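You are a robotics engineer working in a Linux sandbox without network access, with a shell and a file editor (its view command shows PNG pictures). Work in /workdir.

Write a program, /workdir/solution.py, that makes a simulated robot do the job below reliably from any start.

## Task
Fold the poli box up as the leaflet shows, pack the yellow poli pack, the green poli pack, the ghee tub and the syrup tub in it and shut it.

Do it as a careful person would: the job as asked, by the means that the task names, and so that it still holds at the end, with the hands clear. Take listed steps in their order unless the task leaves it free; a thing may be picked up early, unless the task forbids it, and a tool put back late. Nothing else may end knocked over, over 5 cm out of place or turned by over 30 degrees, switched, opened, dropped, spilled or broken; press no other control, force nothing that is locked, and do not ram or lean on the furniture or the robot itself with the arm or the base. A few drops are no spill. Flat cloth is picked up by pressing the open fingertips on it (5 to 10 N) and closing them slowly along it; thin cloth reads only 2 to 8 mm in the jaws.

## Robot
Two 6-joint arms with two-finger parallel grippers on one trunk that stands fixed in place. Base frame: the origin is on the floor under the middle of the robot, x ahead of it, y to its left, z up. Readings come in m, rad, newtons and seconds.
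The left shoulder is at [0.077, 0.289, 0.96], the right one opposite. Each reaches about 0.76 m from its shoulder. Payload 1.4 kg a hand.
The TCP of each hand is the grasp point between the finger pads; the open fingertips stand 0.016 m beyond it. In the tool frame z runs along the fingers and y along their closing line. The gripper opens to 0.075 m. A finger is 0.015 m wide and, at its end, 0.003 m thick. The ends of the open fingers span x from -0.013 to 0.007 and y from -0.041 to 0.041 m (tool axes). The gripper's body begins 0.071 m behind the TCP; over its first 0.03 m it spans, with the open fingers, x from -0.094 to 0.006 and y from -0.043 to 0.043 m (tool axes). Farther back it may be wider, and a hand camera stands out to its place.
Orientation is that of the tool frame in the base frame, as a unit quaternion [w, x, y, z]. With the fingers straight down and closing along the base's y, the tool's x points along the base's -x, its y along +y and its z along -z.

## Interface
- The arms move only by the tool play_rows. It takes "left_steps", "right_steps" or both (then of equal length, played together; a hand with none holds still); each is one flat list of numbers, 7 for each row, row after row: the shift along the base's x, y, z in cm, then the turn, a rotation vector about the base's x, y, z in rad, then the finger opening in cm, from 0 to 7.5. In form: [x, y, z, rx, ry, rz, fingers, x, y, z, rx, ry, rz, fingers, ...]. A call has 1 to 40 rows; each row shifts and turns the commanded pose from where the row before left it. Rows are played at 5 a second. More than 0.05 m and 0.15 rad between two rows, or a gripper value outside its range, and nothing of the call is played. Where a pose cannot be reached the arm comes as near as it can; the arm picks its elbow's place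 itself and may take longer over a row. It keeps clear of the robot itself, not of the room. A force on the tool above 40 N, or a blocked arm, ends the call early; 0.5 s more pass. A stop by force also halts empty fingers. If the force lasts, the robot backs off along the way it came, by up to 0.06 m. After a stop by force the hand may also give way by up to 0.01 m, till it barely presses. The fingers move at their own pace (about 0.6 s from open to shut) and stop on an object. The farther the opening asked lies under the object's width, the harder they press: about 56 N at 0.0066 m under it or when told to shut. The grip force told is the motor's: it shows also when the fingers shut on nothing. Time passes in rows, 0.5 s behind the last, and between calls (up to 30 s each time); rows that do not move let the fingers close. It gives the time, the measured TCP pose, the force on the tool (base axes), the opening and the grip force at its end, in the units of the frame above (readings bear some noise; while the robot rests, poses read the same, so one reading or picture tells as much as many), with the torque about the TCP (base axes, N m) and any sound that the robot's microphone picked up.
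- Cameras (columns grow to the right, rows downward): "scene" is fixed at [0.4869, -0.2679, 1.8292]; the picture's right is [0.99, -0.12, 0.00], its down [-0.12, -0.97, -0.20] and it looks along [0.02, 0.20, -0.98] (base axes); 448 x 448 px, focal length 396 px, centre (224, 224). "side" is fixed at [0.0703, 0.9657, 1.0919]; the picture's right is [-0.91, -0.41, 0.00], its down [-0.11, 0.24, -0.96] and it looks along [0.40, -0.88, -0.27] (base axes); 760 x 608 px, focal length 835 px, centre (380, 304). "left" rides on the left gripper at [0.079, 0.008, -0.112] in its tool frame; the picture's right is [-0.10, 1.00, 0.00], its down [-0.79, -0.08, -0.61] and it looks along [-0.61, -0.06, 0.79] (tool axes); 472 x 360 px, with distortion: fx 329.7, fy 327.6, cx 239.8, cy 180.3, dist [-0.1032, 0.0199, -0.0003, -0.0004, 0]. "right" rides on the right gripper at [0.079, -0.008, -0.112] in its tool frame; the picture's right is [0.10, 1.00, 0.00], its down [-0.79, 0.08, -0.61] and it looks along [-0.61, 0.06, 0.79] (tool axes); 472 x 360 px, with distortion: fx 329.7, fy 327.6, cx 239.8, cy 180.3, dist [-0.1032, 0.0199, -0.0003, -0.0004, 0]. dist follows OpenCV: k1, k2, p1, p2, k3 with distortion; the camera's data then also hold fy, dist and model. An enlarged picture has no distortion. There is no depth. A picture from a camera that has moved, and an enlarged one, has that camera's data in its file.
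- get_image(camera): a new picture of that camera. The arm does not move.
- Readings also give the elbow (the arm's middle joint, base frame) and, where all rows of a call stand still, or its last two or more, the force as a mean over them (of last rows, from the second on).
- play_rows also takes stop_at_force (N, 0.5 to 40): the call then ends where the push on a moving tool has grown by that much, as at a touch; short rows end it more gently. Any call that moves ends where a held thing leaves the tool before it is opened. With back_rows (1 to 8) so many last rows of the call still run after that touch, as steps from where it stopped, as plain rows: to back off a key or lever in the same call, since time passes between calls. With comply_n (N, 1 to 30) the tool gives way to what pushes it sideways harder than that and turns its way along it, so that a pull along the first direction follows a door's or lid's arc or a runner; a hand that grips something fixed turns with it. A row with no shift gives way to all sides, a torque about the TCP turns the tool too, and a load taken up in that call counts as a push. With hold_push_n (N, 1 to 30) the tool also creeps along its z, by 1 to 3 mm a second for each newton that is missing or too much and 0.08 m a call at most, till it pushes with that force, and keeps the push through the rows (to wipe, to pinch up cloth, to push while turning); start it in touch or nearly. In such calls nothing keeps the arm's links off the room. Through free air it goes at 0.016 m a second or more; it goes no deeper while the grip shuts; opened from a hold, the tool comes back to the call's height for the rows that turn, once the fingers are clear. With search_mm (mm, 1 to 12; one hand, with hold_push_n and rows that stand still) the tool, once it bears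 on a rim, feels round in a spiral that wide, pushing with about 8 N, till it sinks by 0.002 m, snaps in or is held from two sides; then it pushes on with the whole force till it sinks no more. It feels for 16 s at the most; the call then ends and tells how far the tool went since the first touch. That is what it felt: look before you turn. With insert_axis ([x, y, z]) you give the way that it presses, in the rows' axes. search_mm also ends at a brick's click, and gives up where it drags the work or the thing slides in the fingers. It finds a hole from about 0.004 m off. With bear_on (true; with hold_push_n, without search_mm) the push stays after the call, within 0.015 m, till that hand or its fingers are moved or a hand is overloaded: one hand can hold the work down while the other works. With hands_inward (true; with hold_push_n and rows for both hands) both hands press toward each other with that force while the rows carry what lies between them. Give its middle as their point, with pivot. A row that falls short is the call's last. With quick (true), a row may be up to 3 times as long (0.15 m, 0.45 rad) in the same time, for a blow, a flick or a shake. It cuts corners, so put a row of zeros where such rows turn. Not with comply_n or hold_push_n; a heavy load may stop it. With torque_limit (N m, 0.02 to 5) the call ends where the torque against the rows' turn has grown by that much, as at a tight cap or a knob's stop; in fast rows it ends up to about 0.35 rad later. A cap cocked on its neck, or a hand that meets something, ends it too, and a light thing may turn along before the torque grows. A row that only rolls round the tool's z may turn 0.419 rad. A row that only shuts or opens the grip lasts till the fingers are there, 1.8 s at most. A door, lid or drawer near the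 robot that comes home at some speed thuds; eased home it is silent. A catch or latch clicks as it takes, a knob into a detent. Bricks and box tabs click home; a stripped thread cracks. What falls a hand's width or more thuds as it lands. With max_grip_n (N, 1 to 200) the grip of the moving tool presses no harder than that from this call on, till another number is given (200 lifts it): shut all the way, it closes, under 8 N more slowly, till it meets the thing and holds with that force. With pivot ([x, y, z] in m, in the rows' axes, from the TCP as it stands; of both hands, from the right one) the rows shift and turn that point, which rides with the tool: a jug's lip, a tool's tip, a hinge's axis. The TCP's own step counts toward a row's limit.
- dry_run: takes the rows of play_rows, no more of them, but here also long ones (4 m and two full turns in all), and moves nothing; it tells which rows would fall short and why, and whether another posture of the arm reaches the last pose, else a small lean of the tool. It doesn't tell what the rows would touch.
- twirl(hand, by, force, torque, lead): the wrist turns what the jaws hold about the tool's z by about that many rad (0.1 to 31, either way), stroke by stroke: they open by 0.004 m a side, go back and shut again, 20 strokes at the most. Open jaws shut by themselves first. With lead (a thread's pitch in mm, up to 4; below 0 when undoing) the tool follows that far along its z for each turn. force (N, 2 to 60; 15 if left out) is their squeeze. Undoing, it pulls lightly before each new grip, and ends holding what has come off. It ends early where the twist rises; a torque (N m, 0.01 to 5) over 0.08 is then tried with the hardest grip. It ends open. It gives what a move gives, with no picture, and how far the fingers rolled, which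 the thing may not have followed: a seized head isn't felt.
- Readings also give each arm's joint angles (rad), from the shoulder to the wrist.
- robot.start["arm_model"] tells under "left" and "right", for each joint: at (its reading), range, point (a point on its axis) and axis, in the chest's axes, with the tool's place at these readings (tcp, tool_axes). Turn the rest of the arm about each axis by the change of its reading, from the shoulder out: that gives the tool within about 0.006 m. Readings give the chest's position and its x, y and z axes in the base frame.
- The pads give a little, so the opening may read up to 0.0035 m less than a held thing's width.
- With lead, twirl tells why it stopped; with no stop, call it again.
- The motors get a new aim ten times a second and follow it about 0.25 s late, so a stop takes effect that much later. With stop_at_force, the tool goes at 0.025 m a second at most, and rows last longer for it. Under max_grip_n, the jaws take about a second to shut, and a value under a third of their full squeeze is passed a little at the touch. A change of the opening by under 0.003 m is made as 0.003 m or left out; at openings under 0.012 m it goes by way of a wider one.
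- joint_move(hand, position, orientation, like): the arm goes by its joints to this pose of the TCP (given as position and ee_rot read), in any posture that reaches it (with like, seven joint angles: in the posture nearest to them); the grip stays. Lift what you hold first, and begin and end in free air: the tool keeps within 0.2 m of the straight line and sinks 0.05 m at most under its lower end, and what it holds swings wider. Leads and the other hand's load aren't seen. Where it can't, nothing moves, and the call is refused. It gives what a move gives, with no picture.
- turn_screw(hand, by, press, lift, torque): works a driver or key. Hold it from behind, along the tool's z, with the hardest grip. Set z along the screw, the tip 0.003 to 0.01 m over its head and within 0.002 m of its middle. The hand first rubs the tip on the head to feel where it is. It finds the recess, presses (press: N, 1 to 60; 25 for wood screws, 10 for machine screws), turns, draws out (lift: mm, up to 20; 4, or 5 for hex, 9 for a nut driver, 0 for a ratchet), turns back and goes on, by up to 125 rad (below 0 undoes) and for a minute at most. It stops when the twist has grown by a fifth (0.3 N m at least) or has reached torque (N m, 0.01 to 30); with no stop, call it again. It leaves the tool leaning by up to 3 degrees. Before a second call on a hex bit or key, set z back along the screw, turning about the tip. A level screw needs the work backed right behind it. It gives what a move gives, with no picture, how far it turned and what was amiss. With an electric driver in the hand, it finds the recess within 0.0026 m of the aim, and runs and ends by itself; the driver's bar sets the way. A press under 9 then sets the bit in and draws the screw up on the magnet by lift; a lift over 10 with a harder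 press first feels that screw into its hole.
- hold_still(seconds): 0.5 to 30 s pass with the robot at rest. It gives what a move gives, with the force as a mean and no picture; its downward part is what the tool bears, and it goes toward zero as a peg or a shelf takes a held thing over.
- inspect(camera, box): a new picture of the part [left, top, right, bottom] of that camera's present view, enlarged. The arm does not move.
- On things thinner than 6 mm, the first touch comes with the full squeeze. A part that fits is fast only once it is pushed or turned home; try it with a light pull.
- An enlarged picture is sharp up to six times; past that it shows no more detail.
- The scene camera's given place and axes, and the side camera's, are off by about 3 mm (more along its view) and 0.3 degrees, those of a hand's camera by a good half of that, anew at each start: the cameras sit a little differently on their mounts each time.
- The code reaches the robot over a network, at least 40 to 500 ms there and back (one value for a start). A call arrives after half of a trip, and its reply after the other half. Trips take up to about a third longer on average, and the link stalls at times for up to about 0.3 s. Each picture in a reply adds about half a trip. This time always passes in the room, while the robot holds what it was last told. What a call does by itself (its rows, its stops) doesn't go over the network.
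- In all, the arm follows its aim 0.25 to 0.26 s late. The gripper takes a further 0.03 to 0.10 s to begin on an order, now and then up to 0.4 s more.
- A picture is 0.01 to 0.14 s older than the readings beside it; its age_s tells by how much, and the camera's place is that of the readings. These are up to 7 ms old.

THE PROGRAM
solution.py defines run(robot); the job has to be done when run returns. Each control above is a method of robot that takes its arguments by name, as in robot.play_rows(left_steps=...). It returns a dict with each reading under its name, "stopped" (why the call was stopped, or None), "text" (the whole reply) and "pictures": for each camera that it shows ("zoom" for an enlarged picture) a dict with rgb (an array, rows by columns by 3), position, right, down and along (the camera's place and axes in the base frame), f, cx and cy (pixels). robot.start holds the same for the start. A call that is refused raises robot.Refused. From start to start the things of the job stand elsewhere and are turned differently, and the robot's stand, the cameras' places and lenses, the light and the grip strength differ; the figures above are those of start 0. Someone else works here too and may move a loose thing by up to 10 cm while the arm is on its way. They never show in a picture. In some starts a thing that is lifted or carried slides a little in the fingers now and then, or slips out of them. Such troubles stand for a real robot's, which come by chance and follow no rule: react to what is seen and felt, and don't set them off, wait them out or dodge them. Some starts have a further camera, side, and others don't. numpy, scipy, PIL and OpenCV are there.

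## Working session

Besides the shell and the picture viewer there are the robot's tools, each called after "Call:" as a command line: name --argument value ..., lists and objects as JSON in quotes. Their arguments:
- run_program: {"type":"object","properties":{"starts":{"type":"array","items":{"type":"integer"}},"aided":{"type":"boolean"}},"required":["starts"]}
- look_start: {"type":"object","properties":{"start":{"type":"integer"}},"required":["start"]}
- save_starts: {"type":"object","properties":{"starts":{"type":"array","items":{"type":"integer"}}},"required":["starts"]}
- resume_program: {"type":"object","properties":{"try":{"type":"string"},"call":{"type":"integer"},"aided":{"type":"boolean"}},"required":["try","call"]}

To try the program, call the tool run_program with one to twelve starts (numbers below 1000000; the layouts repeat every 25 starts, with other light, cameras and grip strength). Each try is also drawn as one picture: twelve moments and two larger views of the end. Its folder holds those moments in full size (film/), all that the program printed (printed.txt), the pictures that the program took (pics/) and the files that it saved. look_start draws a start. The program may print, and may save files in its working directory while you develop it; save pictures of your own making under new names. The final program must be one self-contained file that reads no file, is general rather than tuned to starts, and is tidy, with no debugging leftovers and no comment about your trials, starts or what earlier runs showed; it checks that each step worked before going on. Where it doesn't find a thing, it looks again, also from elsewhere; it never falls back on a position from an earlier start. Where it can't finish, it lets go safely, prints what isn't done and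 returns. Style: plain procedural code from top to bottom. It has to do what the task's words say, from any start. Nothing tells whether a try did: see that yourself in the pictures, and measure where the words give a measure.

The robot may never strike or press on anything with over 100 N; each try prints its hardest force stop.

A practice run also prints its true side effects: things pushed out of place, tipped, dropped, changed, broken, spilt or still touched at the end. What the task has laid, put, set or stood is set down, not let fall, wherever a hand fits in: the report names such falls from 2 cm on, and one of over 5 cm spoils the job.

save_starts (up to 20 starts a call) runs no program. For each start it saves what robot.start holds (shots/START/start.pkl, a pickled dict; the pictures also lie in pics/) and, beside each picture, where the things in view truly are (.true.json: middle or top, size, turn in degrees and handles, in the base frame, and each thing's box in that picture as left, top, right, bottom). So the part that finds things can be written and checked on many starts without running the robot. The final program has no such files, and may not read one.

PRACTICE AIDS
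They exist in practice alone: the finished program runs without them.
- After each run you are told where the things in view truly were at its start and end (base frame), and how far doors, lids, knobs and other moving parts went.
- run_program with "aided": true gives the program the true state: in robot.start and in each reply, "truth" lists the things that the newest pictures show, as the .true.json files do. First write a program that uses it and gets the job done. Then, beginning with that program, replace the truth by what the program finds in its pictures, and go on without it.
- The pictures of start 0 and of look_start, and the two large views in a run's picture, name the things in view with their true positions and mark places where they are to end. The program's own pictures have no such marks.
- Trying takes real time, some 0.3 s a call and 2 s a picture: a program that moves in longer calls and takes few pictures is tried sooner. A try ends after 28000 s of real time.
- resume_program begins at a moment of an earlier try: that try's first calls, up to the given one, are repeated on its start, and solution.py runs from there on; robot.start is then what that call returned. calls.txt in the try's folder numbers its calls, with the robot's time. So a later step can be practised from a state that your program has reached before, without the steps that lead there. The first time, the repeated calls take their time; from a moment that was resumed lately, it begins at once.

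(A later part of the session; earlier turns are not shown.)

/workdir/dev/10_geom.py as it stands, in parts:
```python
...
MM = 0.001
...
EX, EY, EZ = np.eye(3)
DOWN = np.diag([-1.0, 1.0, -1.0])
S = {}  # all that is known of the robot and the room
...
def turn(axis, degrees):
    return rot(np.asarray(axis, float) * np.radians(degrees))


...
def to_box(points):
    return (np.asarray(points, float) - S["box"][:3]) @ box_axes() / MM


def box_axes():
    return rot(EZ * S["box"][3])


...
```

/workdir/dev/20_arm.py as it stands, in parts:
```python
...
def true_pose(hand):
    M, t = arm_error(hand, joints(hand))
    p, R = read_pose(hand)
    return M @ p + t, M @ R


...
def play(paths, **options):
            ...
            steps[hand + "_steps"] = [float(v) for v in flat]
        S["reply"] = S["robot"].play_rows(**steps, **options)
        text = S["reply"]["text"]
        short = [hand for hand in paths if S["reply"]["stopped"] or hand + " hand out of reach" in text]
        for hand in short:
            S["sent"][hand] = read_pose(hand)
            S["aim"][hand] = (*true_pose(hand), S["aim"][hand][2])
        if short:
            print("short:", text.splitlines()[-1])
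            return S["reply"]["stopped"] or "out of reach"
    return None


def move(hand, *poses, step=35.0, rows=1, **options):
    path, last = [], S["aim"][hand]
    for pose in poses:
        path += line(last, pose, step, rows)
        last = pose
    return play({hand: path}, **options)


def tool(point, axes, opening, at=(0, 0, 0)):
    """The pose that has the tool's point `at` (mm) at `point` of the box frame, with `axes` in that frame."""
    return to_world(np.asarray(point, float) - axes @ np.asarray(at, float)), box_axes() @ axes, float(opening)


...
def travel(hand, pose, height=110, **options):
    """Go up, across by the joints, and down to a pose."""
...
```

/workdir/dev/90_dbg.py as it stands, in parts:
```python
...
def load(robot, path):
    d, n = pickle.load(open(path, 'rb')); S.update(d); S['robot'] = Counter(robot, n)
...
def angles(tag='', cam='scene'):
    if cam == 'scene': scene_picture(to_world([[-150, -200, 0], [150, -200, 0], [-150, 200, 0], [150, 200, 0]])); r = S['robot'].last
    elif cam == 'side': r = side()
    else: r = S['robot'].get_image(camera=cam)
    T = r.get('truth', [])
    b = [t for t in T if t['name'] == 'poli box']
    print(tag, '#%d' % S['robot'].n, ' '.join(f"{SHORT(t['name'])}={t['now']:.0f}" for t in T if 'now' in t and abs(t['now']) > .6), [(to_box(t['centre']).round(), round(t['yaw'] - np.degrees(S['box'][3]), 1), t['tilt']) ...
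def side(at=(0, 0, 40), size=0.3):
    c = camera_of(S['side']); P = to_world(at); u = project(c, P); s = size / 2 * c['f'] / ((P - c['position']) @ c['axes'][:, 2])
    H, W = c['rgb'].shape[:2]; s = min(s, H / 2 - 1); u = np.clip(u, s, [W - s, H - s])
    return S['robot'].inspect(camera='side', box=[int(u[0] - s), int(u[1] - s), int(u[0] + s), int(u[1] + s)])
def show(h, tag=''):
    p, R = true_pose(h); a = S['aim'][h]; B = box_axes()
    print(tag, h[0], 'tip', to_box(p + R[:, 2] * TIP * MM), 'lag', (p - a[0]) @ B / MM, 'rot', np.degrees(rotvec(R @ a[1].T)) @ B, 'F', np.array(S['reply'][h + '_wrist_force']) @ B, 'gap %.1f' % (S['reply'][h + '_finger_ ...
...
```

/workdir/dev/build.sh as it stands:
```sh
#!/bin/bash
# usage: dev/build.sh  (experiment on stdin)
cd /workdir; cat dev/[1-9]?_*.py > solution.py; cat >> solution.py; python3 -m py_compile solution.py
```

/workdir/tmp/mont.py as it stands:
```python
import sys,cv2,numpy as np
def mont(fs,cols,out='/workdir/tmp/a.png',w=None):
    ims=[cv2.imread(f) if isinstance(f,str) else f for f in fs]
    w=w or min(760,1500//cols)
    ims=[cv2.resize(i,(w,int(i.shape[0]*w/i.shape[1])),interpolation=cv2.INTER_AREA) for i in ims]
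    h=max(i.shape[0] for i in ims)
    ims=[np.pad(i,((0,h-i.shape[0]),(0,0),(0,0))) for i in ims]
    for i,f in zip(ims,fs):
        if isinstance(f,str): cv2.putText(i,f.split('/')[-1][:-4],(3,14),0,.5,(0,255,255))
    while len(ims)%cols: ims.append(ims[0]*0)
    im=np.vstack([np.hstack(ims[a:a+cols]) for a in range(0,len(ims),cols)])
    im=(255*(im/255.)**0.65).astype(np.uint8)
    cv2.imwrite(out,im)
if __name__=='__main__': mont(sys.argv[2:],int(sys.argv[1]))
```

Call:
run_program --starts '[0]' --aided true

```text
start 0: the program ran to its end; ended at 178 s after 65 calls; force stops 0; side effects: poli box is still touched; picture: runs/010_start0/film.png
truly, at the start (base frame, m): poli box middle [0.373, 0.09, 0.741], turned 49.0 degrees; poli pack middle [0.678, -0.099, 0.757], turned -55.0 degrees; poli box inside top [0.372, 0.091, 0.743], turned 49.0 degrees; poli pack middle [0.612, -0.145, 0.757], turned -55.0 degrees; ghee tub middle [0.516, -0.156, 0.759], turned -55.0 degrees; syrup tub middle [0.568, -0.23, 0.759], turned -55.0 degrees; poli box back wall middle [0.282, 0.17, 0.741], turned to -0.0 degrees (shut 90.0, open 0.0); poli box left side middle [0.297, 0.003, 0.741], turned to 0.0 degrees (shut 90.0, open 0.0); poli box left back ear middle [0.207, 0.082, 0.741], turned to 0.0 degrees (shut 90.0, open 0.0); poli box right side middle [0.449, 0.178, 0.741], turned to 0.0 degrees (shut 90.0, open 0.0); poli box right back ear middle [0.358, 0.256, 0.741], turned to 0.0 degrees (shut 90.0, open 0.0); poli box front wall middle [0.464, 0.011, 0.741], turned to -0.0 degrees (shut 90.0, open 0.0); poli box left front ear middle [0.39, -0.077, 0.741], turned to -0.0 degrees (shut 90.0, open 0.0); poli box lid middle [0.195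, 0.245, 0.741], turned to 0.0 degrees (shut 90.0, open 0.0); poli box wall top middle [0.485, -0.007, 0.741], turned to -0.0 degrees (shut 90.0, open 0.0); poli box left lid wing middle [0.123, 0.168, 0.741], turned to 0.0 degrees (shut 90.0, open 0.0)
truly, at the end (base frame, m): poli box middle [0.374, 0.091, 0.741], turned 49.0 degrees; poli pack middle [0.678, -0.099, 0.757], turned -55.0 degrees; poli box inside top [0.373, 0.092, 0.743], turned 49.0 degrees; poli pack middle [0.612, -0.145, 0.757], turned -55.0 degrees; ghee tub middle [0.516, -0.156, 0.759], turned -55.0 degrees; syrup tub middle [0.568, -0.23, 0.759], turned -55.0 degrees; poli box right side middle [0.449, 0.179, 0.741], turned to 0.0 degrees (shut 90.0, open 0.0); poli box front wall middle [0.465, 0.012, 0.741], turned to 0.0 degrees (shut 90.0, open 0.0); poli box left side middle [0.298, 0.003, 0.741], turned to 0.0 degrees (shut 90.0, open 0.0); poli box left front ear middle [0.391, -0.076, 0.742], turned to 0.0 degrees (shut 90.0, open 0.0); poli box wall top middle [0.486, -0.006, 0.742], turned to -0.0 degrees (shut 90.0, open 0.0); poli box right back ear middle [0.358, 0.257, 0.742], turned to 0.1 degrees (shut 90.0, open 0.0); poli box inner wall middle [0.506, -0.023, 0.742], turned to -0.0 degrees (shut 90.0, open 0.0); poli box right front ear middle [0.542, 0.098, 0.742], turned to 0.0 degrees (shut 90.0, open 0.0); poli box back wall middle [0.282, 0.17, 0.741], turned to 0.0 degrees (shut 90.0, open 0.0); poli box left back ear middle [0.207, 0.082, 0.742], turned to 0.0 degrees (shut 90.0, open 0.0)
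truly, parts that move: poli box back wall turns from 90 (shut) to 0 (open) degrees: -0 at the start, -0 to -0 on the way, 0 at the end; poli box left side turns from 90 (shut) to 0 (open) degrees: 0 at the start, 0 to 0 on the way, 0 at the end; poli box left back ear turns from 90 (shut) to 0 (open) degrees: 0 at the start, 0 to 0 on the way, 0 at the end; poli box right side turns from 90 (shut) to 0 (open) degrees: 0 at the start, 0 to 0 on the way, 0 at the end; poli box right back ear turns from 90 (shut) to 0 (open) degrees: 0 at the start, 0 to 0.1 on the way, 0.1 at the end; poli box front wall turns from 90 (shut) to 0 (open) degrees: -0 at the start, -0 to -0 on the way, 0 at the end; poli box left front ear turns from 90 (shut) to 0 (open) degrees: -0 at the start, -0 to -0 on the way, 0 at the end; poli box lid turns from 90 (shut) to 0 (open) degrees: 0 at the start, 0 to 0 on the way, 0 at the end

left [ 0.4 -1.1  0.1 -0.7  1.4  2.2  0.   0.1  0.1  0.6  0.7 -0. ] [-1.3  0.5  0.3]
right [-0.3  0.  -1.4  0.9  0.2  3.7  0.   0.   0.2  0.4  0.5  0. ] [0.1 0.3 0.5]
SAVED cal call 30
 r tip [-39.6 -50.1  12.6] lag [0.3 0.  2.6] rot [-0.1 -0.2 -0.6] F [-0.8  0.8  0.7] gap 0.0  
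5 r tip [-38.9 -50.    8.5] lag [1.  0.1 3.5] rot [-0.2 -0.3 -0.5] F [ 0.2 -0.4  0.7] gap 0.0  
2 r tip [-39.4 -50.1   5.1] lag [ 0.5 -0.   3. ] rot [-0.2 -0.4 -0.5] F [0.6 0.2 1.6] gap 0.0  
-1 r tip [-39.5 -50.5   4.2] lag [ 0.4 -0.4  5.2] rot [-0.2 -0.4 -0.5] F [-0.5  0.6  2.7] gap 0.0  
-4 r tip [-39.4 -50.4   4.1] lag [ 0.5 -0.3  8. ] rot [-0.2 -0.4 -0.5] F [-2.5  0.2  4.5] gap 0.0  
-7 r tip [-39.6 -49.9   3.7] lag [ 0.3  0.2 10.6] rot [-0.2 -0.4 -0.5] F [-1.3  0.3  6.5] gap 0.0  
 l tip [156.5  28.6  15.6] lag [ 0.8 -1.3  7.7] rot [-0.4 -0.1  0.1] F [-4.2  4.3  3.1] gap 0.0  
SAVED pre call 37
(150, 3) l tip [155.   29.1  11.2] lag [-0.6 -0.9 10.3] rot [-0.   0.1  0. ] F [-0.7  0.8  4.7] gap 0.0  
(150, 0) l tip [153.8  29.1   8.7] lag [-1.7 -1.  10.7] rot [ 0.1  0.4 -0.1] F [-1.4  0.9  3.8] gap 0.0  
(144, 0) l tip [149.1  29.3   2.3] lag [-0.4 -0.7  4.3] rot [0.  0.3 0. ] F [ 0.9 -0.4  0.7] gap 0.0  
(140, 0) l tip [147.8  28.6   2.4] lag [ 2.1 -1.3  4.5] rot [-0.5 -0.1 -0.2] F [ 3.2 -2.8  2.4] gap 0.0  
(137, 0) l tip [147.3  28.5   2.6] lag [ 4.6 -1.4  4.6] rot [-0.7 -0.3 -0.2] F [ 2.8 -1.1  2.5] gap 0.0  
arc l tip [137.4  31.   15.8] lag [ 1.3  0.9 -4.7] rot [ 0.   0.1 -0.1] F [ 2.  -2.  -1.8] gap 0.0  
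30 #45  [(array([1., 0., 2.]), np.float64(0.3), 0)]
rel #47  [(array([1., 0., 2.]), np.float64(0.3), 0)]
arc l tip [115.5  31.2  24.9] lag [ 0.9  1.1 -3.4] rot [ 0.2  0.1 -0.2] F [ 6.7 -6.2 -2.1] gap 0.0  
60 #49  [(array([1., 0., 2.]), np.float64(0.3), 0)]
rel #51  [(array([1., 0., 2.]), np.float64(0.3), 0)]
arc l tip [98.3 31.1 29.5] lag [ 1.2  1.  -3.5] rot [ 0.2  0.1 -0.2] F [ 2.1 -2.3 -0.1] gap 0.0  
90 #53  [(array([1., 0., 2.]), np.float64(0.3), 0)]
rel #55  [(array([ 2., -1.,  2.]), np.float64(0.3), 0)]
 l tip [86.  29.4 27.7] lag [ 0.2 -0.6 -2.3] rot [0.2 0.5 0.1] F [ 1.4 -1.8 -0.3] gap 0.0  
80 #57  [(array([ 2., -1.,  2.]), np.float64(0.3), 0)]
rel #59  [(array([ 2., -1.,  2.]), np.float64(0.3), 0)]
 l tip [73.1 30.7 27.6] lag [-0.8  0.7 -2.4] rot [ 0.   0.3 -0.2] F [ 2.6 -4.8 -1.6] gap 0.0  
68 #61  [(array([ 2., -1.,  2.]), np.float64(0.3), 0)]
rel #63  [(array([ 2., -1.,  2.]), np.float64(0.3), 0)]
later #64  [(array([ 2., -1.,  2.]), np.float64(0.3), 0)]
```

```bash
cd /workdir; python3 tmp/mont.py 2 $(ls runs/010_start0/pics/*zoom.png | sed -n '2,3p'); grep -c . runs/010_start0/calls.txt
```

```text
65
```

View /workdir/tmp/a.png

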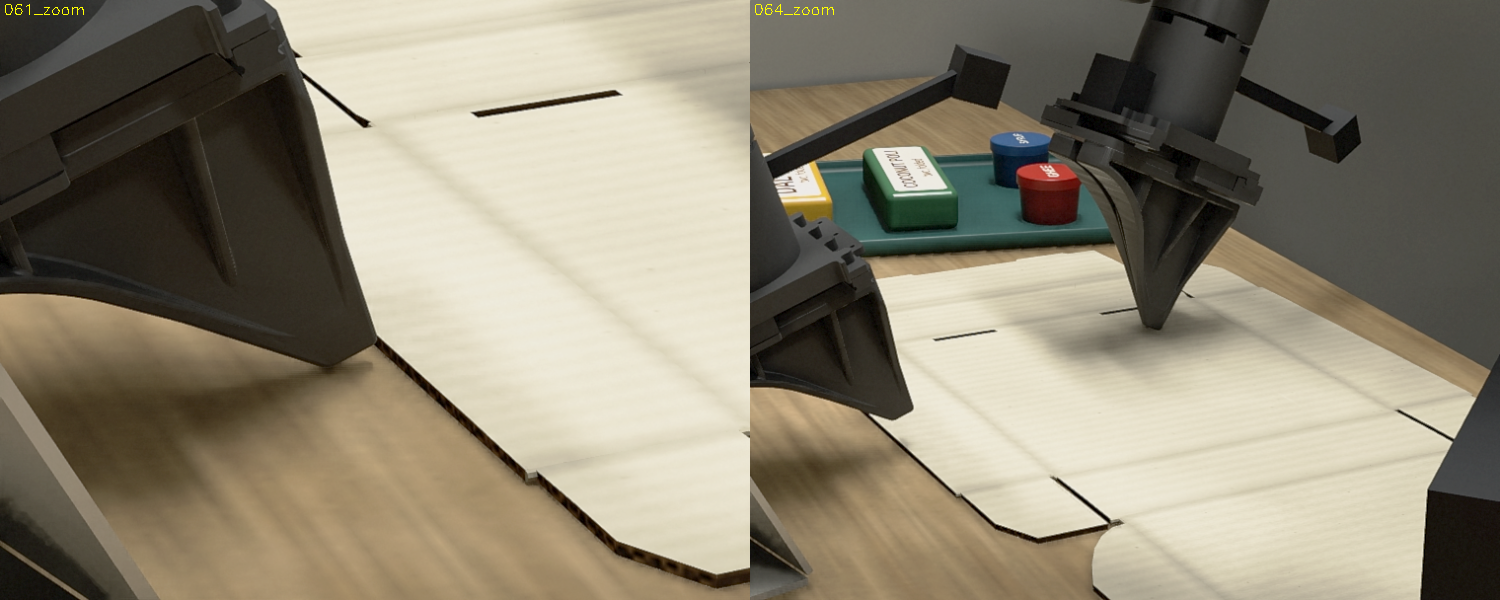

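```bash
cd /workdir
dev/build.sh <<'E'
def run(robot):
    load(robot,'/workdir/runs/010_start0/state_pre.pkl')
    A=turn(EZ,10)@turn(EY,-25)@DOWN
    move('right',tool((-40,-50,-14),A,0,(0,0,16)),step=5); show('right')
    B=turn(EY,20)@turn(EZ,-90)@DOWN; E=(0,37.5,16)
    travel('left',tool((150,30,10),B,75,E),60); show('left')
    for x,z in ((150,-6),(142,-4),(137,-3),(134,-2)):
        move('left',tool((x,30,z),B,75,E),step=5); show('left',(x,z))
    side((140,30,10),0.12)
    def arc(a,r=43): return tool((91.5+r*np.cos(np.radians(a)),30,r*np.sin(np.radians(a))),B,75,E)
    move('left',*[arc(a) for a in range(5,31,5)]); show('left','arc'); angles('30','side')
    move('left',tool((150,30,22),B,75,E)); angles('rel','side')
    for a in (60,90):
        move('left',tool((150,30,-3),B,75,E),*[arc(b,35) for b in range(0,a+1,10)],step=10); show('left','arc'); angles(a,'side')
        move('left',tool((135,30,25),B,75,E)); angles('rel','side')
    for x in (80,68):
        move('left',tool((x,30,30),B,75,E),step=10); show('left'); angles(x,'side')
        move('left',tool((125,30,30),B,75,E)); angles('rel','side')
    robot.hold_still(seconds=20); angles('later','side')
E
```

```text
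(no output)
```

Call:
resume_program --try "010_start0" --call 37 --aided true

```text
start 0: the program ran to its end; ended at 181 s after 29 calls; force stops 0; side effects: poli box is still touched; picture: runs/011_start0/film.png
truly, at the start (base frame, m): poli box middle [0.373, 0.09, 0.741], turned 49.0 degrees; poli pack middle [0.678, -0.099, 0.757], turned -55.0 degrees; poli box inside top [0.372, 0.091, 0.743], turned 49.0 degrees; poli pack middle [0.612, -0.145, 0.757], turned -55.0 degrees; ghee tub middle [0.516, -0.156, 0.759], turned -55.0 degrees; syrup tub middle [0.568, -0.23, 0.759], turned -55.0 degrees; poli box back wall middle [0.282, 0.17, 0.741], turned to -0.0 degrees (shut 90.0, open 0.0); poli box left side middle [0.297, 0.003, 0.741], turned to 0.0 degrees (shut 90.0, open 0.0); poli box left back ear middle [0.207, 0.082, 0.741], turned to 0.0 degrees (shut 90.0, open 0.0); poli box right side middle [0.449, 0.178, 0.741], turned to 0.0 degrees (shut 90.0, open 0.0); poli box right back ear middle [0.358, 0.256, 0.741], turned to 0.0 degrees (shut 90.0, open 0.0); poli box front wall middle [0.464, 0.011, 0.741], turned to -0.0 degrees (shut 90.0, open 0.0); poli box left front ear middle [0.39, -0.077, 0.741], turned to -0.0 degrees (shut 90.0, open 0.0); poli box lid middle [0.195, 0.245, 0.741], turned to 0.0 degrees (shut 90.0, open 0.0); poli box wall top middle [0.485, -0.007, 0.741], turned to -0.0 degrees (shut 90.0, open 0.0); poli box left lid wing middle [0.123, 0.168, 0.741], turned to 0.0 degrees (shut 90.0, open 0.0)
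truly, at the end (base frame, m): poli box middle [0.374, 0.092, 0.741], turned 50.0 degrees; poli pack middle [0.678, -0.099, 0.757], turned -55.0 degrees; poli box inside top [0.372, 0.093, 0.743], turned 50.0 degrees; poli pack middle [0.612, -0.145, 0.757], turned -55.0 degrees; ghee tub middle [0.516, -0.156, 0.759], turned -55.0 degrees; syrup tub middle [0.568, -0.23, 0.759], turned -55.0 degrees; poli box right side middle [0.449, 0.18, 0.742], turned to 0.2 degrees (shut 90.0, open 0.0); poli box front wall middle [0.466, 0.013, 0.742], turned to 0.1 degrees (shut 90.0, open 0.0); poli box left side middle [0.299, 0.004, 0.742], turned to 1.2 degrees (shut 90.0, open 0.0); poli box left front ear middle [0.392, -0.076, 0.742], turned to 0.0 degrees (shut 90.0, open 0.0); poli box wall top middle [0.487, -0.004, 0.742], turned to -0.0 degrees (shut 90.0, open 0.0); poli box right back ear middle [0.357, 0.258, 0.742], turned to 0.0 degrees (shut 90.0, open 0.0); poli box inner wall middle [0.507, -0.022, 0.742], turned to -0.0 degrees (shut 90.0, open 0.0); poli box back wall middle [0.282, 0.17, 0.741], turned to 0.0 degrees (shut 90.0, open 0.0); poli box right front ear middle [0.542, 0.1, 0.742], turned to -0.0 degrees (shut 90.0, open 0.0); poli box left back ear middle [0.207, 0.082, 0.742], turned to 0.0 degrees (shut 90.0, open 0.0)
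truly, parts that move: poli box back wall turns from 90 (shut) to 0 (open) degrees: -0 at the start, -0 to -0 on the way, 0 at the end; poli box left side turns from 90 (shut) to 0 (open) degrees: 0 at the start, 0 to 1.2 on the way, 1.2 at the end; poli box left back ear turns from 90 (shut) to 0 (open) degrees: 0 at the start, 0 to 0 on the way, 0 at the end; poli box right side turns from 90 (shut) to 0 (open) degrees: 0 at the start, 0 to 1.4 on the way, 0.2 at the end; poli box right back ear turns from 90 (shut) to 0 (open) degrees: 0 at the start, 0 to 0 on the way, 0 at the end; poli box front wall turns from 90 (shut) to 0 (open) degrees: -0 at the start, -0 to 0.1 on the way, 0.1 at the end; poli box left front ear turns from 90 (shut) to 0 (open) degrees: -0 at the start, -0 to -0 on the way, 0 at the end; poli box lid turns from 90 (shut) to 0 (open) degrees: 0 at the start, 0 to 0 on the way, 0 at the end
 r tip [-39.3 -49.9   3.4] lag [ 0.6  0.2 17.3] rot [-0.2 -0.3 -0.5] F [-3.3 -0.1  8.9] gap 0.0  
 l tip [117.5  28.2  26.1] lag [ 2.7 -1.7  3.3] rot [-0.3 -0.4  0.2] F [-0.3  0.2  0.4] gap 75.1  
(150, -6) l tip [117.   28.8  13. ] lag [ 2.2 -1.1  6.2] rot [-0.2 -0.4  0.2] F [ 0.5 -0.1  2.2] gap 75.1  
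(142, -4) l tip [116.1  28.6  13. ] lag [ 9.1 -1.2  4.3] rot [-0.5 -1.   0.3] F [ 3.4 -1.8  1.6] gap 75.1  
(137, -3) l tip [111.9  28.4  12.8] lag [ 9.7 -1.4  3.1] rot [-0.5 -1.7  0. ] F [ 4.3 -1.6  1.4] gap 75.1  
(134, -2) l tip [110.3  28.   12.7] lag [11.1 -1.8  2. ] rot [-0.7 -1.9  0.1] F [ 3.6 -1.8  1.1] gap 75.1  
arc l tip [96.6 31.4 29.8] lag [ 3.   1.3 -4.5] rot [ 0.3 -0.4 -0.1] F [-0.5 -0.8 -0.8] gap 75.1  
30 #46  [(array([ 2., -1.,  2.]), np.float64(0.3), 0)]
rel #48  [(array([ 2., -1.,  2.]), np.float64(0.3), 0)]
arc l tip [76.  30.5 39.9] lag [ 2.1  0.4 -3.3] rot [ 0.2 -0.2  0. ] F [ 1.6 -2.3 -0.8] gap 75.1  
60 #50 RS=1 [(array([ 2., -1.,  2.]), np.float64(0.3), 0)]
rel #52 RS=1 [(array([ 2., -1.,  2.]), np.float64(0.3), 0)]
arc l tip [58.5 29.4 43.9] lag [ 2.2 -0.6 -3.9] rot [ 0.1 -0.3  0.2] F [ 2.  -3.3 -0.2] gap 75.1  
90 #54 LS=1 [(array([1., 0., 2.]), np.float64(1.3), 0)]
rel #56 LS=1 [(array([1., 0., 2.]), np.float64(1.3), 0)]
 l tip [46.  30.7 39.6] lag [ 1.2  0.6 -3.2] rot [ 0.3 -0.1  0. ] F [ 1.2 -2.6  0.6] gap 75.1  
80 #58 LS=1 [(array([1., 0., 2.]), np.float64(1.3), 0)]
rel #60 LS=1 [(array([1., 0., 2.]), np.float64(1.3), 0)]
 l tip [43.8 30.6 40.7] lag [10.8  0.7 -2.1] rot [ 0.1 -0.8  1.1] F [ 6.8 -3.9  0.3] gap 74.8  
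68 #62 LS=1 [(array([1., 0., 2.]), np.float64(1.3), 0)]
rel #64 LS=1 [(array([1., 0., 2.]), np.float64(1.3), 0)]
later #65 LS=1 [(array([3., 0., 2.]), np.float64(1.3), 0)]
```

```bash
cd /workdir; dev/build.sh <<'E'
def run(robot):
    load(robot,'/workdir/runs/010_start0/state_pre.pkl')
    A=turn(EZ,10)@turn(EY,-25)@DOWN
    move('right',tool((-40,-50,-18),A,0,(0,0,16)),step=5)
    B=turn(EY,20)@turn(EZ,-90)@DOWN; E=(0,37.5,16)
    travel('left',tool((147,30,10),B,75,E),60)
    def sh(t):
        p,R=true_pose('left'); print(t,to_box(p+R@E*MM),np.array(S['reply']['left_wrist_force'])@box_axes())
    for x,z in ((147,-6),(135,-3),(128,-2),(122,-2)):
        move('left',tool((x,30,z),B,75,E),step=5); sh((x,z))
    side((140,30,10),0.12)
    def arc(a,r=32): return tool((91.5+r*np.cos(np.radians(a)),30,r*np.sin(np.radians(a))),B,75,E)
    for a in (15,30,45):
        move('left',*[arc(b) for b in range(a-10,a+1,5)]); sh('arc'); angles(a,'side')
    move('left',tool((150,30,22),B,75,E)); angles('rel','side')
    for a in (60,90):
        move('left',tool((150,30,-3),B,75,E),*[arc(b) for b in range(0,a+1,10)],step=10); sh('arc'); angles(a,'side')
        move('left',tool((135,30,25),B,75,E)); angles('rel','side')
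    move('right',tool((-40,-50,20),A,0,(0,0,16)))
E
```

```text
(no output)
```

Call:
resume_program --try "010_start0" --call 37 --aided true

```text
start 0: the program ran to its end; ended at 157 s after 24 calls; force stops 0; side effects: none; picture: runs/012_start0/film.png
truly, at the start (base frame, m): poli box middle [0.373, 0.09, 0.741], turned 49.0 degrees; poli pack middle [0.678, -0.099, 0.757], turned -55.0 degrees; poli box inside top [0.372, 0.091, 0.743], turned 49.0 degrees; poli pack middle [0.612, -0.145, 0.757], turned -55.0 degrees; ghee tub middle [0.516, -0.156, 0.759], turned -55.0 degrees; syrup tub middle [0.568, -0.23, 0.759], turned -55.0 degrees; poli box back wall middle [0.282, 0.17, 0.741], turned to -0.0 degrees (shut 90.0, open 0.0); poli box left side middle [0.297, 0.003, 0.741], turned to 0.0 degrees (shut 90.0, open 0.0); poli box left back ear middle [0.207, 0.082, 0.741], turned to 0.0 degrees (shut 90.0, open 0.0); poli box right side middle [0.449, 0.178, 0.741], turned to 0.0 degrees (shut 90.0, open 0.0); poli box right back ear middle [0.358, 0.256, 0.741], turned to 0.0 degrees (shut 90.0, open 0.0); poli box front wall middle [0.464, 0.011, 0.741], turned to -0.0 degrees (shut 90.0, open 0.0); poli box left front ear middle [0.39, -0.077, 0.741], turned to -0.0 degrees (shut 90.0, open 0.0); poli box lid middle [0.195, 0.245, 0.741], turned to 0.0 degrees (shut 90.0, open 0.0); poli box wall top middle [0.485, -0.007, 0.741], turned to -0.0 degrees (shut 90.0, open 0.0); poli box left lid wing middle [0.123, 0.168, 0.741], turned to 0.0 degrees (shut 90.0, open 0.0)
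truly, at the end (base frame, m): poli box middle [0.374, 0.091, 0.742], turned 49.0 degrees; poli pack middle [0.678, -0.099, 0.757], turned -55.0 degrees; poli box inside top [0.373, 0.092, 0.743], turned 49.0 degrees; poli pack middle [0.612, -0.145, 0.757], turned -55.0 degrees; ghee tub middle [0.516, -0.156, 0.759], turned -55.0 degrees; syrup tub middle [0.568, -0.23, 0.759], turned -55.0 degrees; poli box right side middle [0.45, 0.179, 0.742], turned to 0.6 degrees (shut 90.0, open 0.0); poli box left side middle [0.298, 0.004, 0.742], turned to 0.0 degrees (shut 90.0, open 0.0); poli box front wall middle [0.465, 0.012, 0.742], turned to 0.0 degrees (shut 90.0, open 0.0); poli box left front ear middle [0.391, -0.076, 0.742], turned to 0.0 degrees (shut 90.0, open 0.0); poli box right back ear middle [0.358, 0.257, 0.742], turned to 0.0 degrees (shut 90.0, open 0.0); poli box wall top middle [0.486, -0.006, 0.742], turned to -0.0 degrees (shut 90.0, open 0.0); poli box inner wall middle [0.507, -0.023, 0.742], turned to -0.0 degrees (shut 90.0, open 0.0); poli box back wall middle [0.283, 0.17, 0.742], turned to -0.0 degrees (shut 90.0, open 0.0); poli box right front ear middle [0.542, 0.099, 0.742], turned to 0.0 degrees (shut 90.0, open 0.0); poli box left back ear middle [0.208, 0.082, 0.742], turned to 0.0 degrees (shut 90.0, open 0.0)
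truly, parts that move: poli box back wall turns from 90 (shut) to 0 (open) degrees: -0 at the start, -0 to -0 on the way, -0 at the end; poli box left side turns from 90 (shut) to 0 (open) degrees: 0 at the start, 0 to 0 on the way, 0 at the end; poli box left back ear turns from 90 (shut) to 0 (open) degrees: 0 at the start, 0 to 0 on the way, 0 at the end; poli box right side turns from 90 (shut) to 0 (open) degrees: 0 at the start, 0 to 1.2 on the way, 0.6 at the end; poli box right back ear turns from 90 (shut) to 0 (open) degrees: 0 at the start, 0 to 0 on the way, 0 at the end; poli box front wall turns from 90 (shut) to 0 (open) degrees: -0 at the start, -0 to -0 on the way, 0 at the end; poli box left front ear turns from 90 (shut) to 0 (open) degrees: -0 at the start, -0 to -0 on the way, 0 at the end; poli box lid turns from 90 (shut) to 0 (open) degrees: 0 at the start, 0 to 0 on the way, 0 at the end
(147, -6) [148.9  29.1   0.4] [-0.2  2.   2.5]
(135, -3) [146.6  28.5   0.9] [ 6.5 -7.2  1. ]
(128, -2) [141.3  28.2   1. ] [ 3.3 -0.4  1.5]
(122, -2) [137.6  27.6   1. ] [ 5.2 -3.5  1.9]
arc [137.8  27.9   1.9] [ 3.3  0.1 -2.2]
15 #46 RS=1 [(array([ 2., -1.,  2.]), np.float64(0.3), 0)]
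arc [121.4  29.7  11.7] [ 0.3 -1.2 -2. ]
30 #48 RS=1 [(array([ 2., -1.,  2.]), np.float64(0.3), 0)]
arc [117.3  30.5  20.1] [ 5.7 -5.5 -2.6]
45 #50 RS=1 [(array([ 2., -1.,  2.]), np.float64(0.3), 0)]
rel #52 RS=1 [(array([ 2., -1.,  2.]), np.float64(0.3), 0)]
arc [109.7  29.4  24.9] [ 1.5 -2.9 -1.1]
60 #54 RS=1 [(array([ 2., -1.,  2.]), np.float64(0.3), 0)]
rel #56 RS=1 [(array([ 2., -1.,  2.]), np.float64(0.3), 0)]
arc [93.2 30.8 30.4] [ 1.6 -2.7 -1.5]
90 #58  [(array([ 2., -1.,  2.]), np.float64(0.3), 0)]
rel #60  [(array([ 2., -1.,  2.]), np.float64(0.3), 0)]
```

```bash
cd /workdir; python3 tmp/mont.py 2 $(ls runs/012_start0/pics/*zoom.png | tail -9 | sed -n '1,2p')
```

```text
(no output)
```

View /workdir/tmp/a.png

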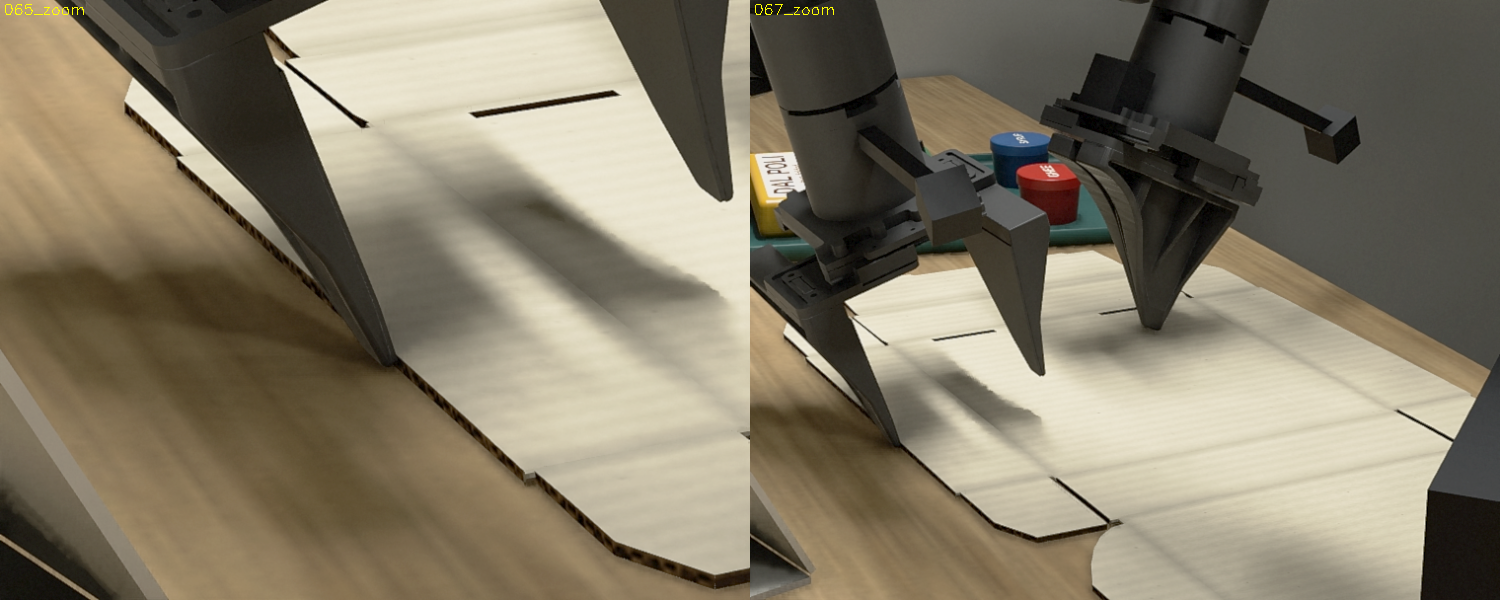

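```bash
cd /workdir; dev/build.sh <<'E'
def truth_box():
    T=S['robot'].last['truth']; b=[t for t in T if t['name']=='poli box']
    if b: S['box'][:2]=b[0]['centre'][:2]
def run(robot):
    load(robot,'/workdir/runs/010_start0/state_pre.pkl')
    A=turn(EZ,10)@turn(EY,-25)@DOWN
    move('right',tool((-40,-50,-30),A,0,(0,0,16)),step=5); show('right')
    E=(0,37.5,16)
    def sh(t):
        p,R=true_pose('left'); print(t,to_box(p+R@E*MM),np.array(S['reply']['left_wrist_force'])@box_axes())
    for lean in (5,45):
        B=turn(EY,lean)@turn(EZ,-90)@DOWN
        travel('left',tool((147,30,10),B,75,E),60)
        for x,z in ((147,-7),(125,-4),(105,-4)):
            move('left',tool((x,30,z),B,75,E),step=5); sh((x,z))
        for z in (3,8,13,18):
            move('left',tool((105,30,z),B,75,E),step=2); sh(z); angles(z,'side')
        move('left',tool((150,30,25),B,75,E)); angles('rel','side')
    move('right',tool((-40,-50,20),A,0,(0,0,16)))
E
```

```text
(no output)
```

Call:
resume_program --try "010_start0" --call 37 --aided true

```text
start 0: the program ran to its end; ended at 171 s after 30 calls; force stops 0; side effects: none; picture: runs/013_start0/film.png
truly, at the start (base frame, m): poli box middle [0.373, 0.09, 0.741], turned 49.0 degrees; poli pack middle [0.678, -0.099, 0.757], turned -55.0 degrees; poli box inside top [0.372, 0.091, 0.743], turned 49.0 degrees; poli pack middle [0.612, -0.145, 0.757], turned -55.0 degrees; ghee tub middle [0.516, -0.156, 0.759], turned -55.0 degrees; syrup tub middle [0.568, -0.23, 0.759], turned -55.0 degrees; poli box back wall middle [0.282, 0.17, 0.741], turned to -0.0 degrees (shut 90.0, open 0.0); poli box left side middle [0.297, 0.003, 0.741], turned to 0.0 degrees (shut 90.0, open 0.0); poli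 box left back ear middle [0.207, 0.082, 0.741], turned to 0.0 degrees (shut 90.0, open 0.0); poli box right side middle [0.449, 0.178, 0.741], turned to 0.0 degrees (shut 90.0, open 0.0); poli box right back ear middle [0.358, 0.256, 0.741], turned to 0.0 degrees (shut 90.0, open 0.0); poli box front wall middle [0.464, 0.011, 0.741], turned to -0.0 degrees (shut 90.0, open 0.0); poli box left front ear middle [0.39, -0.077, 0.741], turned to -0.0 degrees (shut 90.0, open 0.0); poli box lid middle [0.195, 0.245, 0.741], turned to 0.0 degrees (shut 90.0, open 0.0); poli box wall top middle [0.485, -0.007, 0.741], turned to -0.0 degrees (shut 90.0, open 0.0); poli box left lid wing middle [0.123, 0.168, 0.741], turned to 0.0 degrees (shut 90.0, open 0.0)
truly, at the end (base frame, m): poli box middle [0.372, 0.093, 0.742], turned 52.0 degrees; poli pack middle [0.678, -0.099, 0.757], turned -55.0 degrees; poli box inside top [0.37, 0.094, 0.743], turned 52.0 degrees; poli pack middle [0.612, -0.145, 0.757], turned -55.0 degrees; ghee tub middle [0.516, -0.156, 0.759], turned -55.0 degrees; syrup tub middle [0.568, -0.23, 0.759], turned -55.0 degrees; poli box right side middle [0.443, 0.184, 0.741], turned to -0.0 degrees (shut 90.0, open 0.0); poli box left side middle [0.3, 0.002, 0.742], turned to 0.1 degrees (shut 90.0, open 0.0); poli box front wall middle [0.467, 0.018, 0.742], turned to 0.0 degrees (shut 90.0, open 0.0); poli box left front ear middle [0.397, -0.074, 0.742], turned to 0.0 degrees (shut 90.0, open 0.0); poli box right back ear middle [0.348, 0.258, 0.742], turned to 0.1 degrees (shut 90.0, open 0.0); poli box wall top middle [0.488, 0.001, 0.742], turned to -0.0 degrees (shut 90.0, open 0.0); poli box back wall middle [0.277, 0.167, 0.742], turned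 to -0.0 degrees (shut 90.0, open 0.0); poli box inner wall middle [0.51, -0.015, 0.742], turned to -0.0 degrees (shut 90.0, open 0.0); poli box right front ear middle [0.539, 0.108, 0.742], turned to 0.0 degrees (shut 90.0, open 0.0); poli box left back ear middle [0.206, 0.076, 0.742], turned to 0.0 degrees (shut 90.0, open 0.0)
truly, parts that move: poli box back wall turns from 90 (shut) to 0 (open) degrees: -0 at the start, -0 to -0 on the way, -0 at the end; poli box left side turns from 90 (shut) to 0 (open) degrees: 0 at the start, 0 to 0.1 on the way, 0.1 at the end; poli box left back ear turns from 90 (shut) to 0 (open) degrees: 0 at the start, 0 to 0 on the way, 0 at the end; poli box right side turns from 90 (shut) to 0 (open) degrees: 0 at the start, 0 to 9.7 on the way, -0 at the end; poli box right back ear turns from 90 (shut) to 0 (open) degrees: 0 at the start, 0 to 0.1 on the way, 0.1 at the end; poli box front wall turns from 90 (shut) to 0 (open) degrees: -0 at the start, -0 to -0 on the way, 0 at the end; poli box left front ear turns from 90 (shut) to 0 (open) degrees: -0 at the start, -0 to -0 on the way, 0 at the end; poli box lid turns from 90 (shut) to 0 (open) degrees: 0 at the start, 0 to 0 on the way, 0 at the end
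 r tip [-35.8 -49.8   2.3] lag [ 3.9  0.3 32.2] rot [-0.1 -0.9 -0.4] F [-9.9  0.8 16.3] gap 0.0  
(147, -7) [147.9  28.6  -0.4] [-0.1  0.2  3. ]
(125, -4) [140.5  27.9   0.5] [ 4.5 -0.1 -1.4]
(105, -4) [139.3  28.1   3.7] [9.2 0.3 3.4]
3 [139.1  28.4   4.4] [ 8.  -0.2 -1.5]
3 #44 RS=5 [(array([ 5., -1.,  2.]), np.float64(0.3), 0)]
8 [139.1  28.6   5.4] [ 7.  -0.4 -3. ]
8 #46 RS=6 [(array([ 5., -1.,  2.]), np.float64(0.3), 0)]
13 [138.5  28.7   9. ] [ 7.5 -0.8 -4.3]
13 #48 RS=10 [(array([ 5., -1.,  2.]), np.float64(0.3), 0)]
18 [111.4  30.3  16. ] [ 0.9 -2.3 -3.8]
18 #50  [(array([ 4., -0.,  2.]), np.float64(0.3), 0)]
rel #52  [(array([ 5., -1.,  2.]), np.float64(1.3), 0)]
unreachable left [ 0.1  1.4  0.5  1.5  1.  -0.9] -0.43972652216137187
short: chest axes: [[1.0, 0.0, 0.0003], [0.0, 1.0, 0.0001], [-0.0003, -0.0001, 1.0]]
short: chest axes: [[1.0, 0.0, 0.0003], [0.0, 1.0, 0.0001], [-0.0003, -0.0001, 1.0]]
(147, -7) [165.3   7.7   1.8] [ 3.7 -6.1  3.9]
(125, -4) [144.2  23.9   1.2] [-1.6  4.1  4.2]
(105, -4) [135.4  37.2   1. ] [10.4 -1.2  6.4]
3 [135.6  37.6   1.6] [8.5 0.7 5. ]
3 #58  [(array([2., 2., 2.]), np.float64(3.3), 0)]
8 [135.6  37.8   1.8] [ 9.7 -1.2  3.7]
8 #60  [(array([2., 2., 2.]), np.float64(3.3), 0)]
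13 [135.2  38.    2.3] [10.1 -2.2  2.1]
13 #62  [(array([2., 2., 2.]), np.float64(3.3), 0)]
18 [135.2  38.1   2.5] [ 8.6 -0.6  0.8]
18 #64  [(array([2., 2., 2.]), np.float64(3.3), 0)]
short: chest axes: [[1.0, 0.0, 0.0003], [0.0, 1.0, 0.0001], [-0.0003, -0.0001, 1.0]]
rel #66  [(array([2., 2., 2.]), np.float64(3.3), 0)]
```

```bash
cd /workdir
sed -i 's/print("short:", text.splitlines()\[-1\])/print("short:", [l for l in text.splitlines() if "reach" in l or "stopped" in l])/' dev/20_arm.py
cat >> dev/90_dbg.py <<'E'
def tips(h, t=''):
    p, R = true_pose(h); g = S['reply'][h + '_finger_gap'] / MM
    print(t, 'tips', to_box(p + R @ [0, -g / 2, 16] * MM), to_box(p + R @ [0, g / 2, 16] * MM), 'F', np.array(S['reply'][h + '_wrist_force']) @ box_axes(), 'gap %.1f grip %.1f' % (g, S['reply'][h + '_finger_force']), S['reply']['stopped'] or '')
E
dev/build.sh <<'E'
def run(robot):
    load(robot,'/workdir/runs/010_start0/state_cal.pkl')
    h='left'
    def P(lean,z,g,x=68,gap=72): return tool((x,0,z),turn(EY,lean)@turn(EZ,-90)@DOWN,g,(0,-gap/2,16))
    travel(h,P(3,12,75,68,75),60); tips(h)
    move(h,P(3,-25,75,68,75),step=8); tips(h,'press')
    move(h,P(3,-25,0,68,75),rows=6,max_grip_n=10); tips(h,'squeeze'); side((110,0,10),0.15)
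    for a in (5,15,25,35,45):
        move(h,P(-a,-25,0,69,70),step=3); tips(h,a); angles(a,'side')
    move(h,P(-45,-15,75,69,75),rows=3); angles('rel','side')
    move(h,P(0,70,75)); angles('rel','side')
E
```

```text
(no output)
```

Call:
resume_program --try "010_start0" --call 30 --aided true

```text
start 0: the program ran to its end; ended at 158 s after 18 calls; force stops 0; side effects: none; picture: runs/014_start0/film.png
truly, at the start (base frame, m): poli box middle [0.373, 0.09, 0.741], turned 49.0 degrees; poli pack middle [0.678, -0.099, 0.757], turned -55.0 degrees; poli box inside top [0.372, 0.091, 0.743], turned 49.0 degrees; poli pack middle [0.612, -0.145, 0.757], turned -55.0 degrees; ghee tub middle [0.516, -0.156, 0.759], turned -55.0 degrees; syrup tub middle [0.568, -0.23, 0.759], turned -55.0 degrees; poli box back wall middle [0.282, 0.17, 0.741], turned to -0.0 degrees (shut 90.0, open 0.0); poli box left side middle [0.297, 0.003, 0.741], turned to 0.0 degrees (shut 90.0, open 0.0); poli box left back ear middle [0.207, 0.082, 0.741], turned to 0.0 degrees (shut 90.0, open 0.0); poli box right side middle [0.449, 0.178, 0.741], turned to 0.0 degrees (shut 90.0, open 0.0); poli box right back ear middle [0.358, 0.256, 0.741], turned to 0.0 degrees (shut 90.0, open 0.0); poli box front wall middle [0.464, 0.011, 0.741], turned to -0.0 degrees (shut 90.0, open 0.0); poli box left front ear middle [0.39, -0.077, 0.741], turned to -0.0 degrees (shut 90.0, open 0.0); poli box lid middle [0.195, 0.245, 0.741], turned to 0.0 degrees (shut 90.0, open 0.0); poli box wall top middle [0.485, -0.007, 0.741], turned to -0.0 degrees (shut 90.0, open 0.0); poli box left lid wing middle [0.123, 0.168, 0.741], turned to 0.0 degrees (shut 90.0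, open 0.0)
truly, at the end (base frame, m): poli box middle [0.38, 0.095, 0.742], turned 50.0 degrees; poli pack middle [0.678, -0.099, 0.757], turned -55.0 degrees; poli box inside top [0.378, 0.096, 0.743], turned 50.0 degrees; poli pack middle [0.612, -0.145, 0.757], turned -55.0 degrees; ghee tub middle [0.516, -0.156, 0.759], turned -55.0 degrees; syrup tub middle [0.568, -0.23, 0.759], turned -55.0 degrees; poli box right side middle [0.455, 0.183, 0.742], turned to 0.3 degrees (shut 90.0, open 0.0); poli box right back ear middle [0.363, 0.261, 0.742], turned to 0.1 degrees (shut 90.0, open 0.0); poli box right front ear middle [0.548, 0.104, 0.742], turned to 0.0 degrees (shut 90.0, open 0.0); poli box front wall middle [0.472, 0.017, 0.742], turned to 0.0 degrees (shut 90.0, open 0.0); poli box back wall middle [0.288, 0.173, 0.741], turned to -0.0 degrees (shut 90.0, open 0.0); poli box wall top middle [0.493, -0.001, 0.742], turned to -0.0 degrees (shut 90.0, open 0.0); poli box inner wall middle [0.513, -0.018, 0.742], turned to -0.0 degrees (shut 90.0, open 0.0); poli box left side middle [0.305, 0.007, 0.742], turned to 0.0 degrees (shut 90.0, open 0.0); box leaflet middle [0.642, 0.335, 0.873], turned -29.0 degrees; poli box right lid wing middle [0.266, 0.33, 0.742], turned to 0.0 degrees (shut 90.0, open 0.0)
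truly, parts that move: poli box back wall turns from 90 (shut) to 0 (open) degrees: -0 at the start, -0 to -0 on the way, -0 at the end; poli box left side turns from 90 (shut) to 0 (open) degrees: 0 at the start, 0 to 0 on the way, 0 at the end; poli box left back ear turns from 90 (shut) to 0 (open) degrees: 0 at the start, 0 to 0.2 on the way, 0.2 at the end; poli box right side turns from 90 (shut) to 0 (open) degrees: 0 at the start, 0 to 0.3 on the way, 0.3 at the end; poli box right back ear turns from 90 (shut) to 0 (open) degrees: 0 at the start, 0 to 0.1 on the way, 0.1 at the end; poli box front wall turns from 90 (shut) to 0 (open) degrees: -0 at the start, -0 to 0.1 on the way, 0 at the end; poli box left front ear turns from 90 (shut) to 0 (open) degrees: -0 at the start, -0 to 0.1 on the way, 0.1 at the end; poli box lid turns from 90 (shut) to 0 (open) degrees: 0 at the start, 0 to 0 on the way, 0 at the end
 tips [70.5 -1.8 14.1] [145.6  -1.7  10.6] F [ 1.  -1.6  1.2] gap 75.1 grip 0.1 
press tips [69.6 -0.8  1.1] [144.4  -0.6  -2. ] F [-1.6  4.2 11.9] gap 74.8 grip 0.1 
squeeze tips [75.3 -1.4  1.3] [140.1  -1.2  -1.4] F [ 0.7  0.9 11.5] gap 64.9 grip 7.9 
5 tips [80.4 -1.3  1.5] [131.5  -1.3   5.8] F [ 0.3 -1.6 11.6] gap 51.3 grip 0.1 
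5 #36  [(array([ 4., -1.,  2.]), np.float64(0.3), 0)]
15 tips [96.2 -3.4  2.5] [96.2 -3.4  2.5] F [-3.6 -4.9  8.3] gap 0.0 grip 29.0 
15 #38  [(array([15., -4.,  2.]), np.float64(1.3), 0)]
25 tips [98.6 -4.1  3.2] [98.6 -4.1  3.2] F [-2.   4.7  7.1] gap 0.0 grip 29.4 
25 #40  [(array([17., -4.,  2.]), np.float64(1.3), 0)]
35 tips [98.2 -4.7  4. ] [98.2 -4.7  4. ] F [-1.2  0.3  3.1] gap 0.0 grip 28.9 
35 #42  [(array([17., -4.,  2.]), np.float64(1.3), 0)]
45 tips [97.  -4.3  4.7] [97.  -4.3  4.7] F [1.5 0.5 1.2] gap 0.0 grip 29.0 
45 #44  [(array([18., -4.,  2.]), np.float64(2.3), 0)]
rel #46  [(array([15., -5.,  2.]), np.float64(1.3), 0)]
rel #48  [(array([ 9., -2.,  3.]), np.float64(1.3), 0)]
```

```bash
cd /workdir
dev/build.sh <<'E'
def run(robot):
    load(robot,'/workdir/runs/010_start0/state_cal.pkl')
    h='left'
    # one-handed, right back ear: tool +y = +Y
    def P(lean,z,g,y=77,gap=75): return tool((112,y,z),turn(EX,-lean)@DOWN,g,(0,-gap/2,16))
    travel(h,P(3,12,75),60); tips(h)
    move(h,P(3,-25,75),step=8); tips(h,'press')
    move(h,P(3,-25,0),rows=6,max_grip_n=5); tips(h,'squeeze'); side((112,130,10),0.15)
    for a in (3,10,20):
        move(h,P(-a,-25,0,78,70),step=1); tips(h,a); angles(a,'side')
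    move(h,P(-20,40,75),rows=3,max_grip_n=200); angles('rel','side')
    b=[t for t in S['robot'].last['truth'] if t['name']=='poli box'][0]
    S['box'][:2]=b['centre'][:2]
    A=turn(EZ,10)@turn(EY,-25)@DOWN
    travel('right',tool((20,-60,10),A,0,(0,0,16))); move('right',tool((20,-60,-25),A,0,(0,0,16)),step=8)
    E=(0,37.5,16)
    for lean in (5,30):
        B=turn(EX,-lean)@DOWN
        travel('left',tool((112,156,10),B,75,E),60)
        for y,z in ((156,-7),(140,-4),(127,-4)):
            move('left',tool((112,y,z),B,75,E),step=5); tips(h,(y,z))
        for y,z in ((127,8),(124,18),(118,28),(110,36)):
            move('left',tool((112,y,z),B,75,E),step=2); tips(h,z); angles(z,'side')
        move('left',tool((112,165,36),B,75,E)); angles('rel','side')
    move('right',tool((20,-60,20),A,0,(0,0,16)))
E
```

```text
(no output)
```

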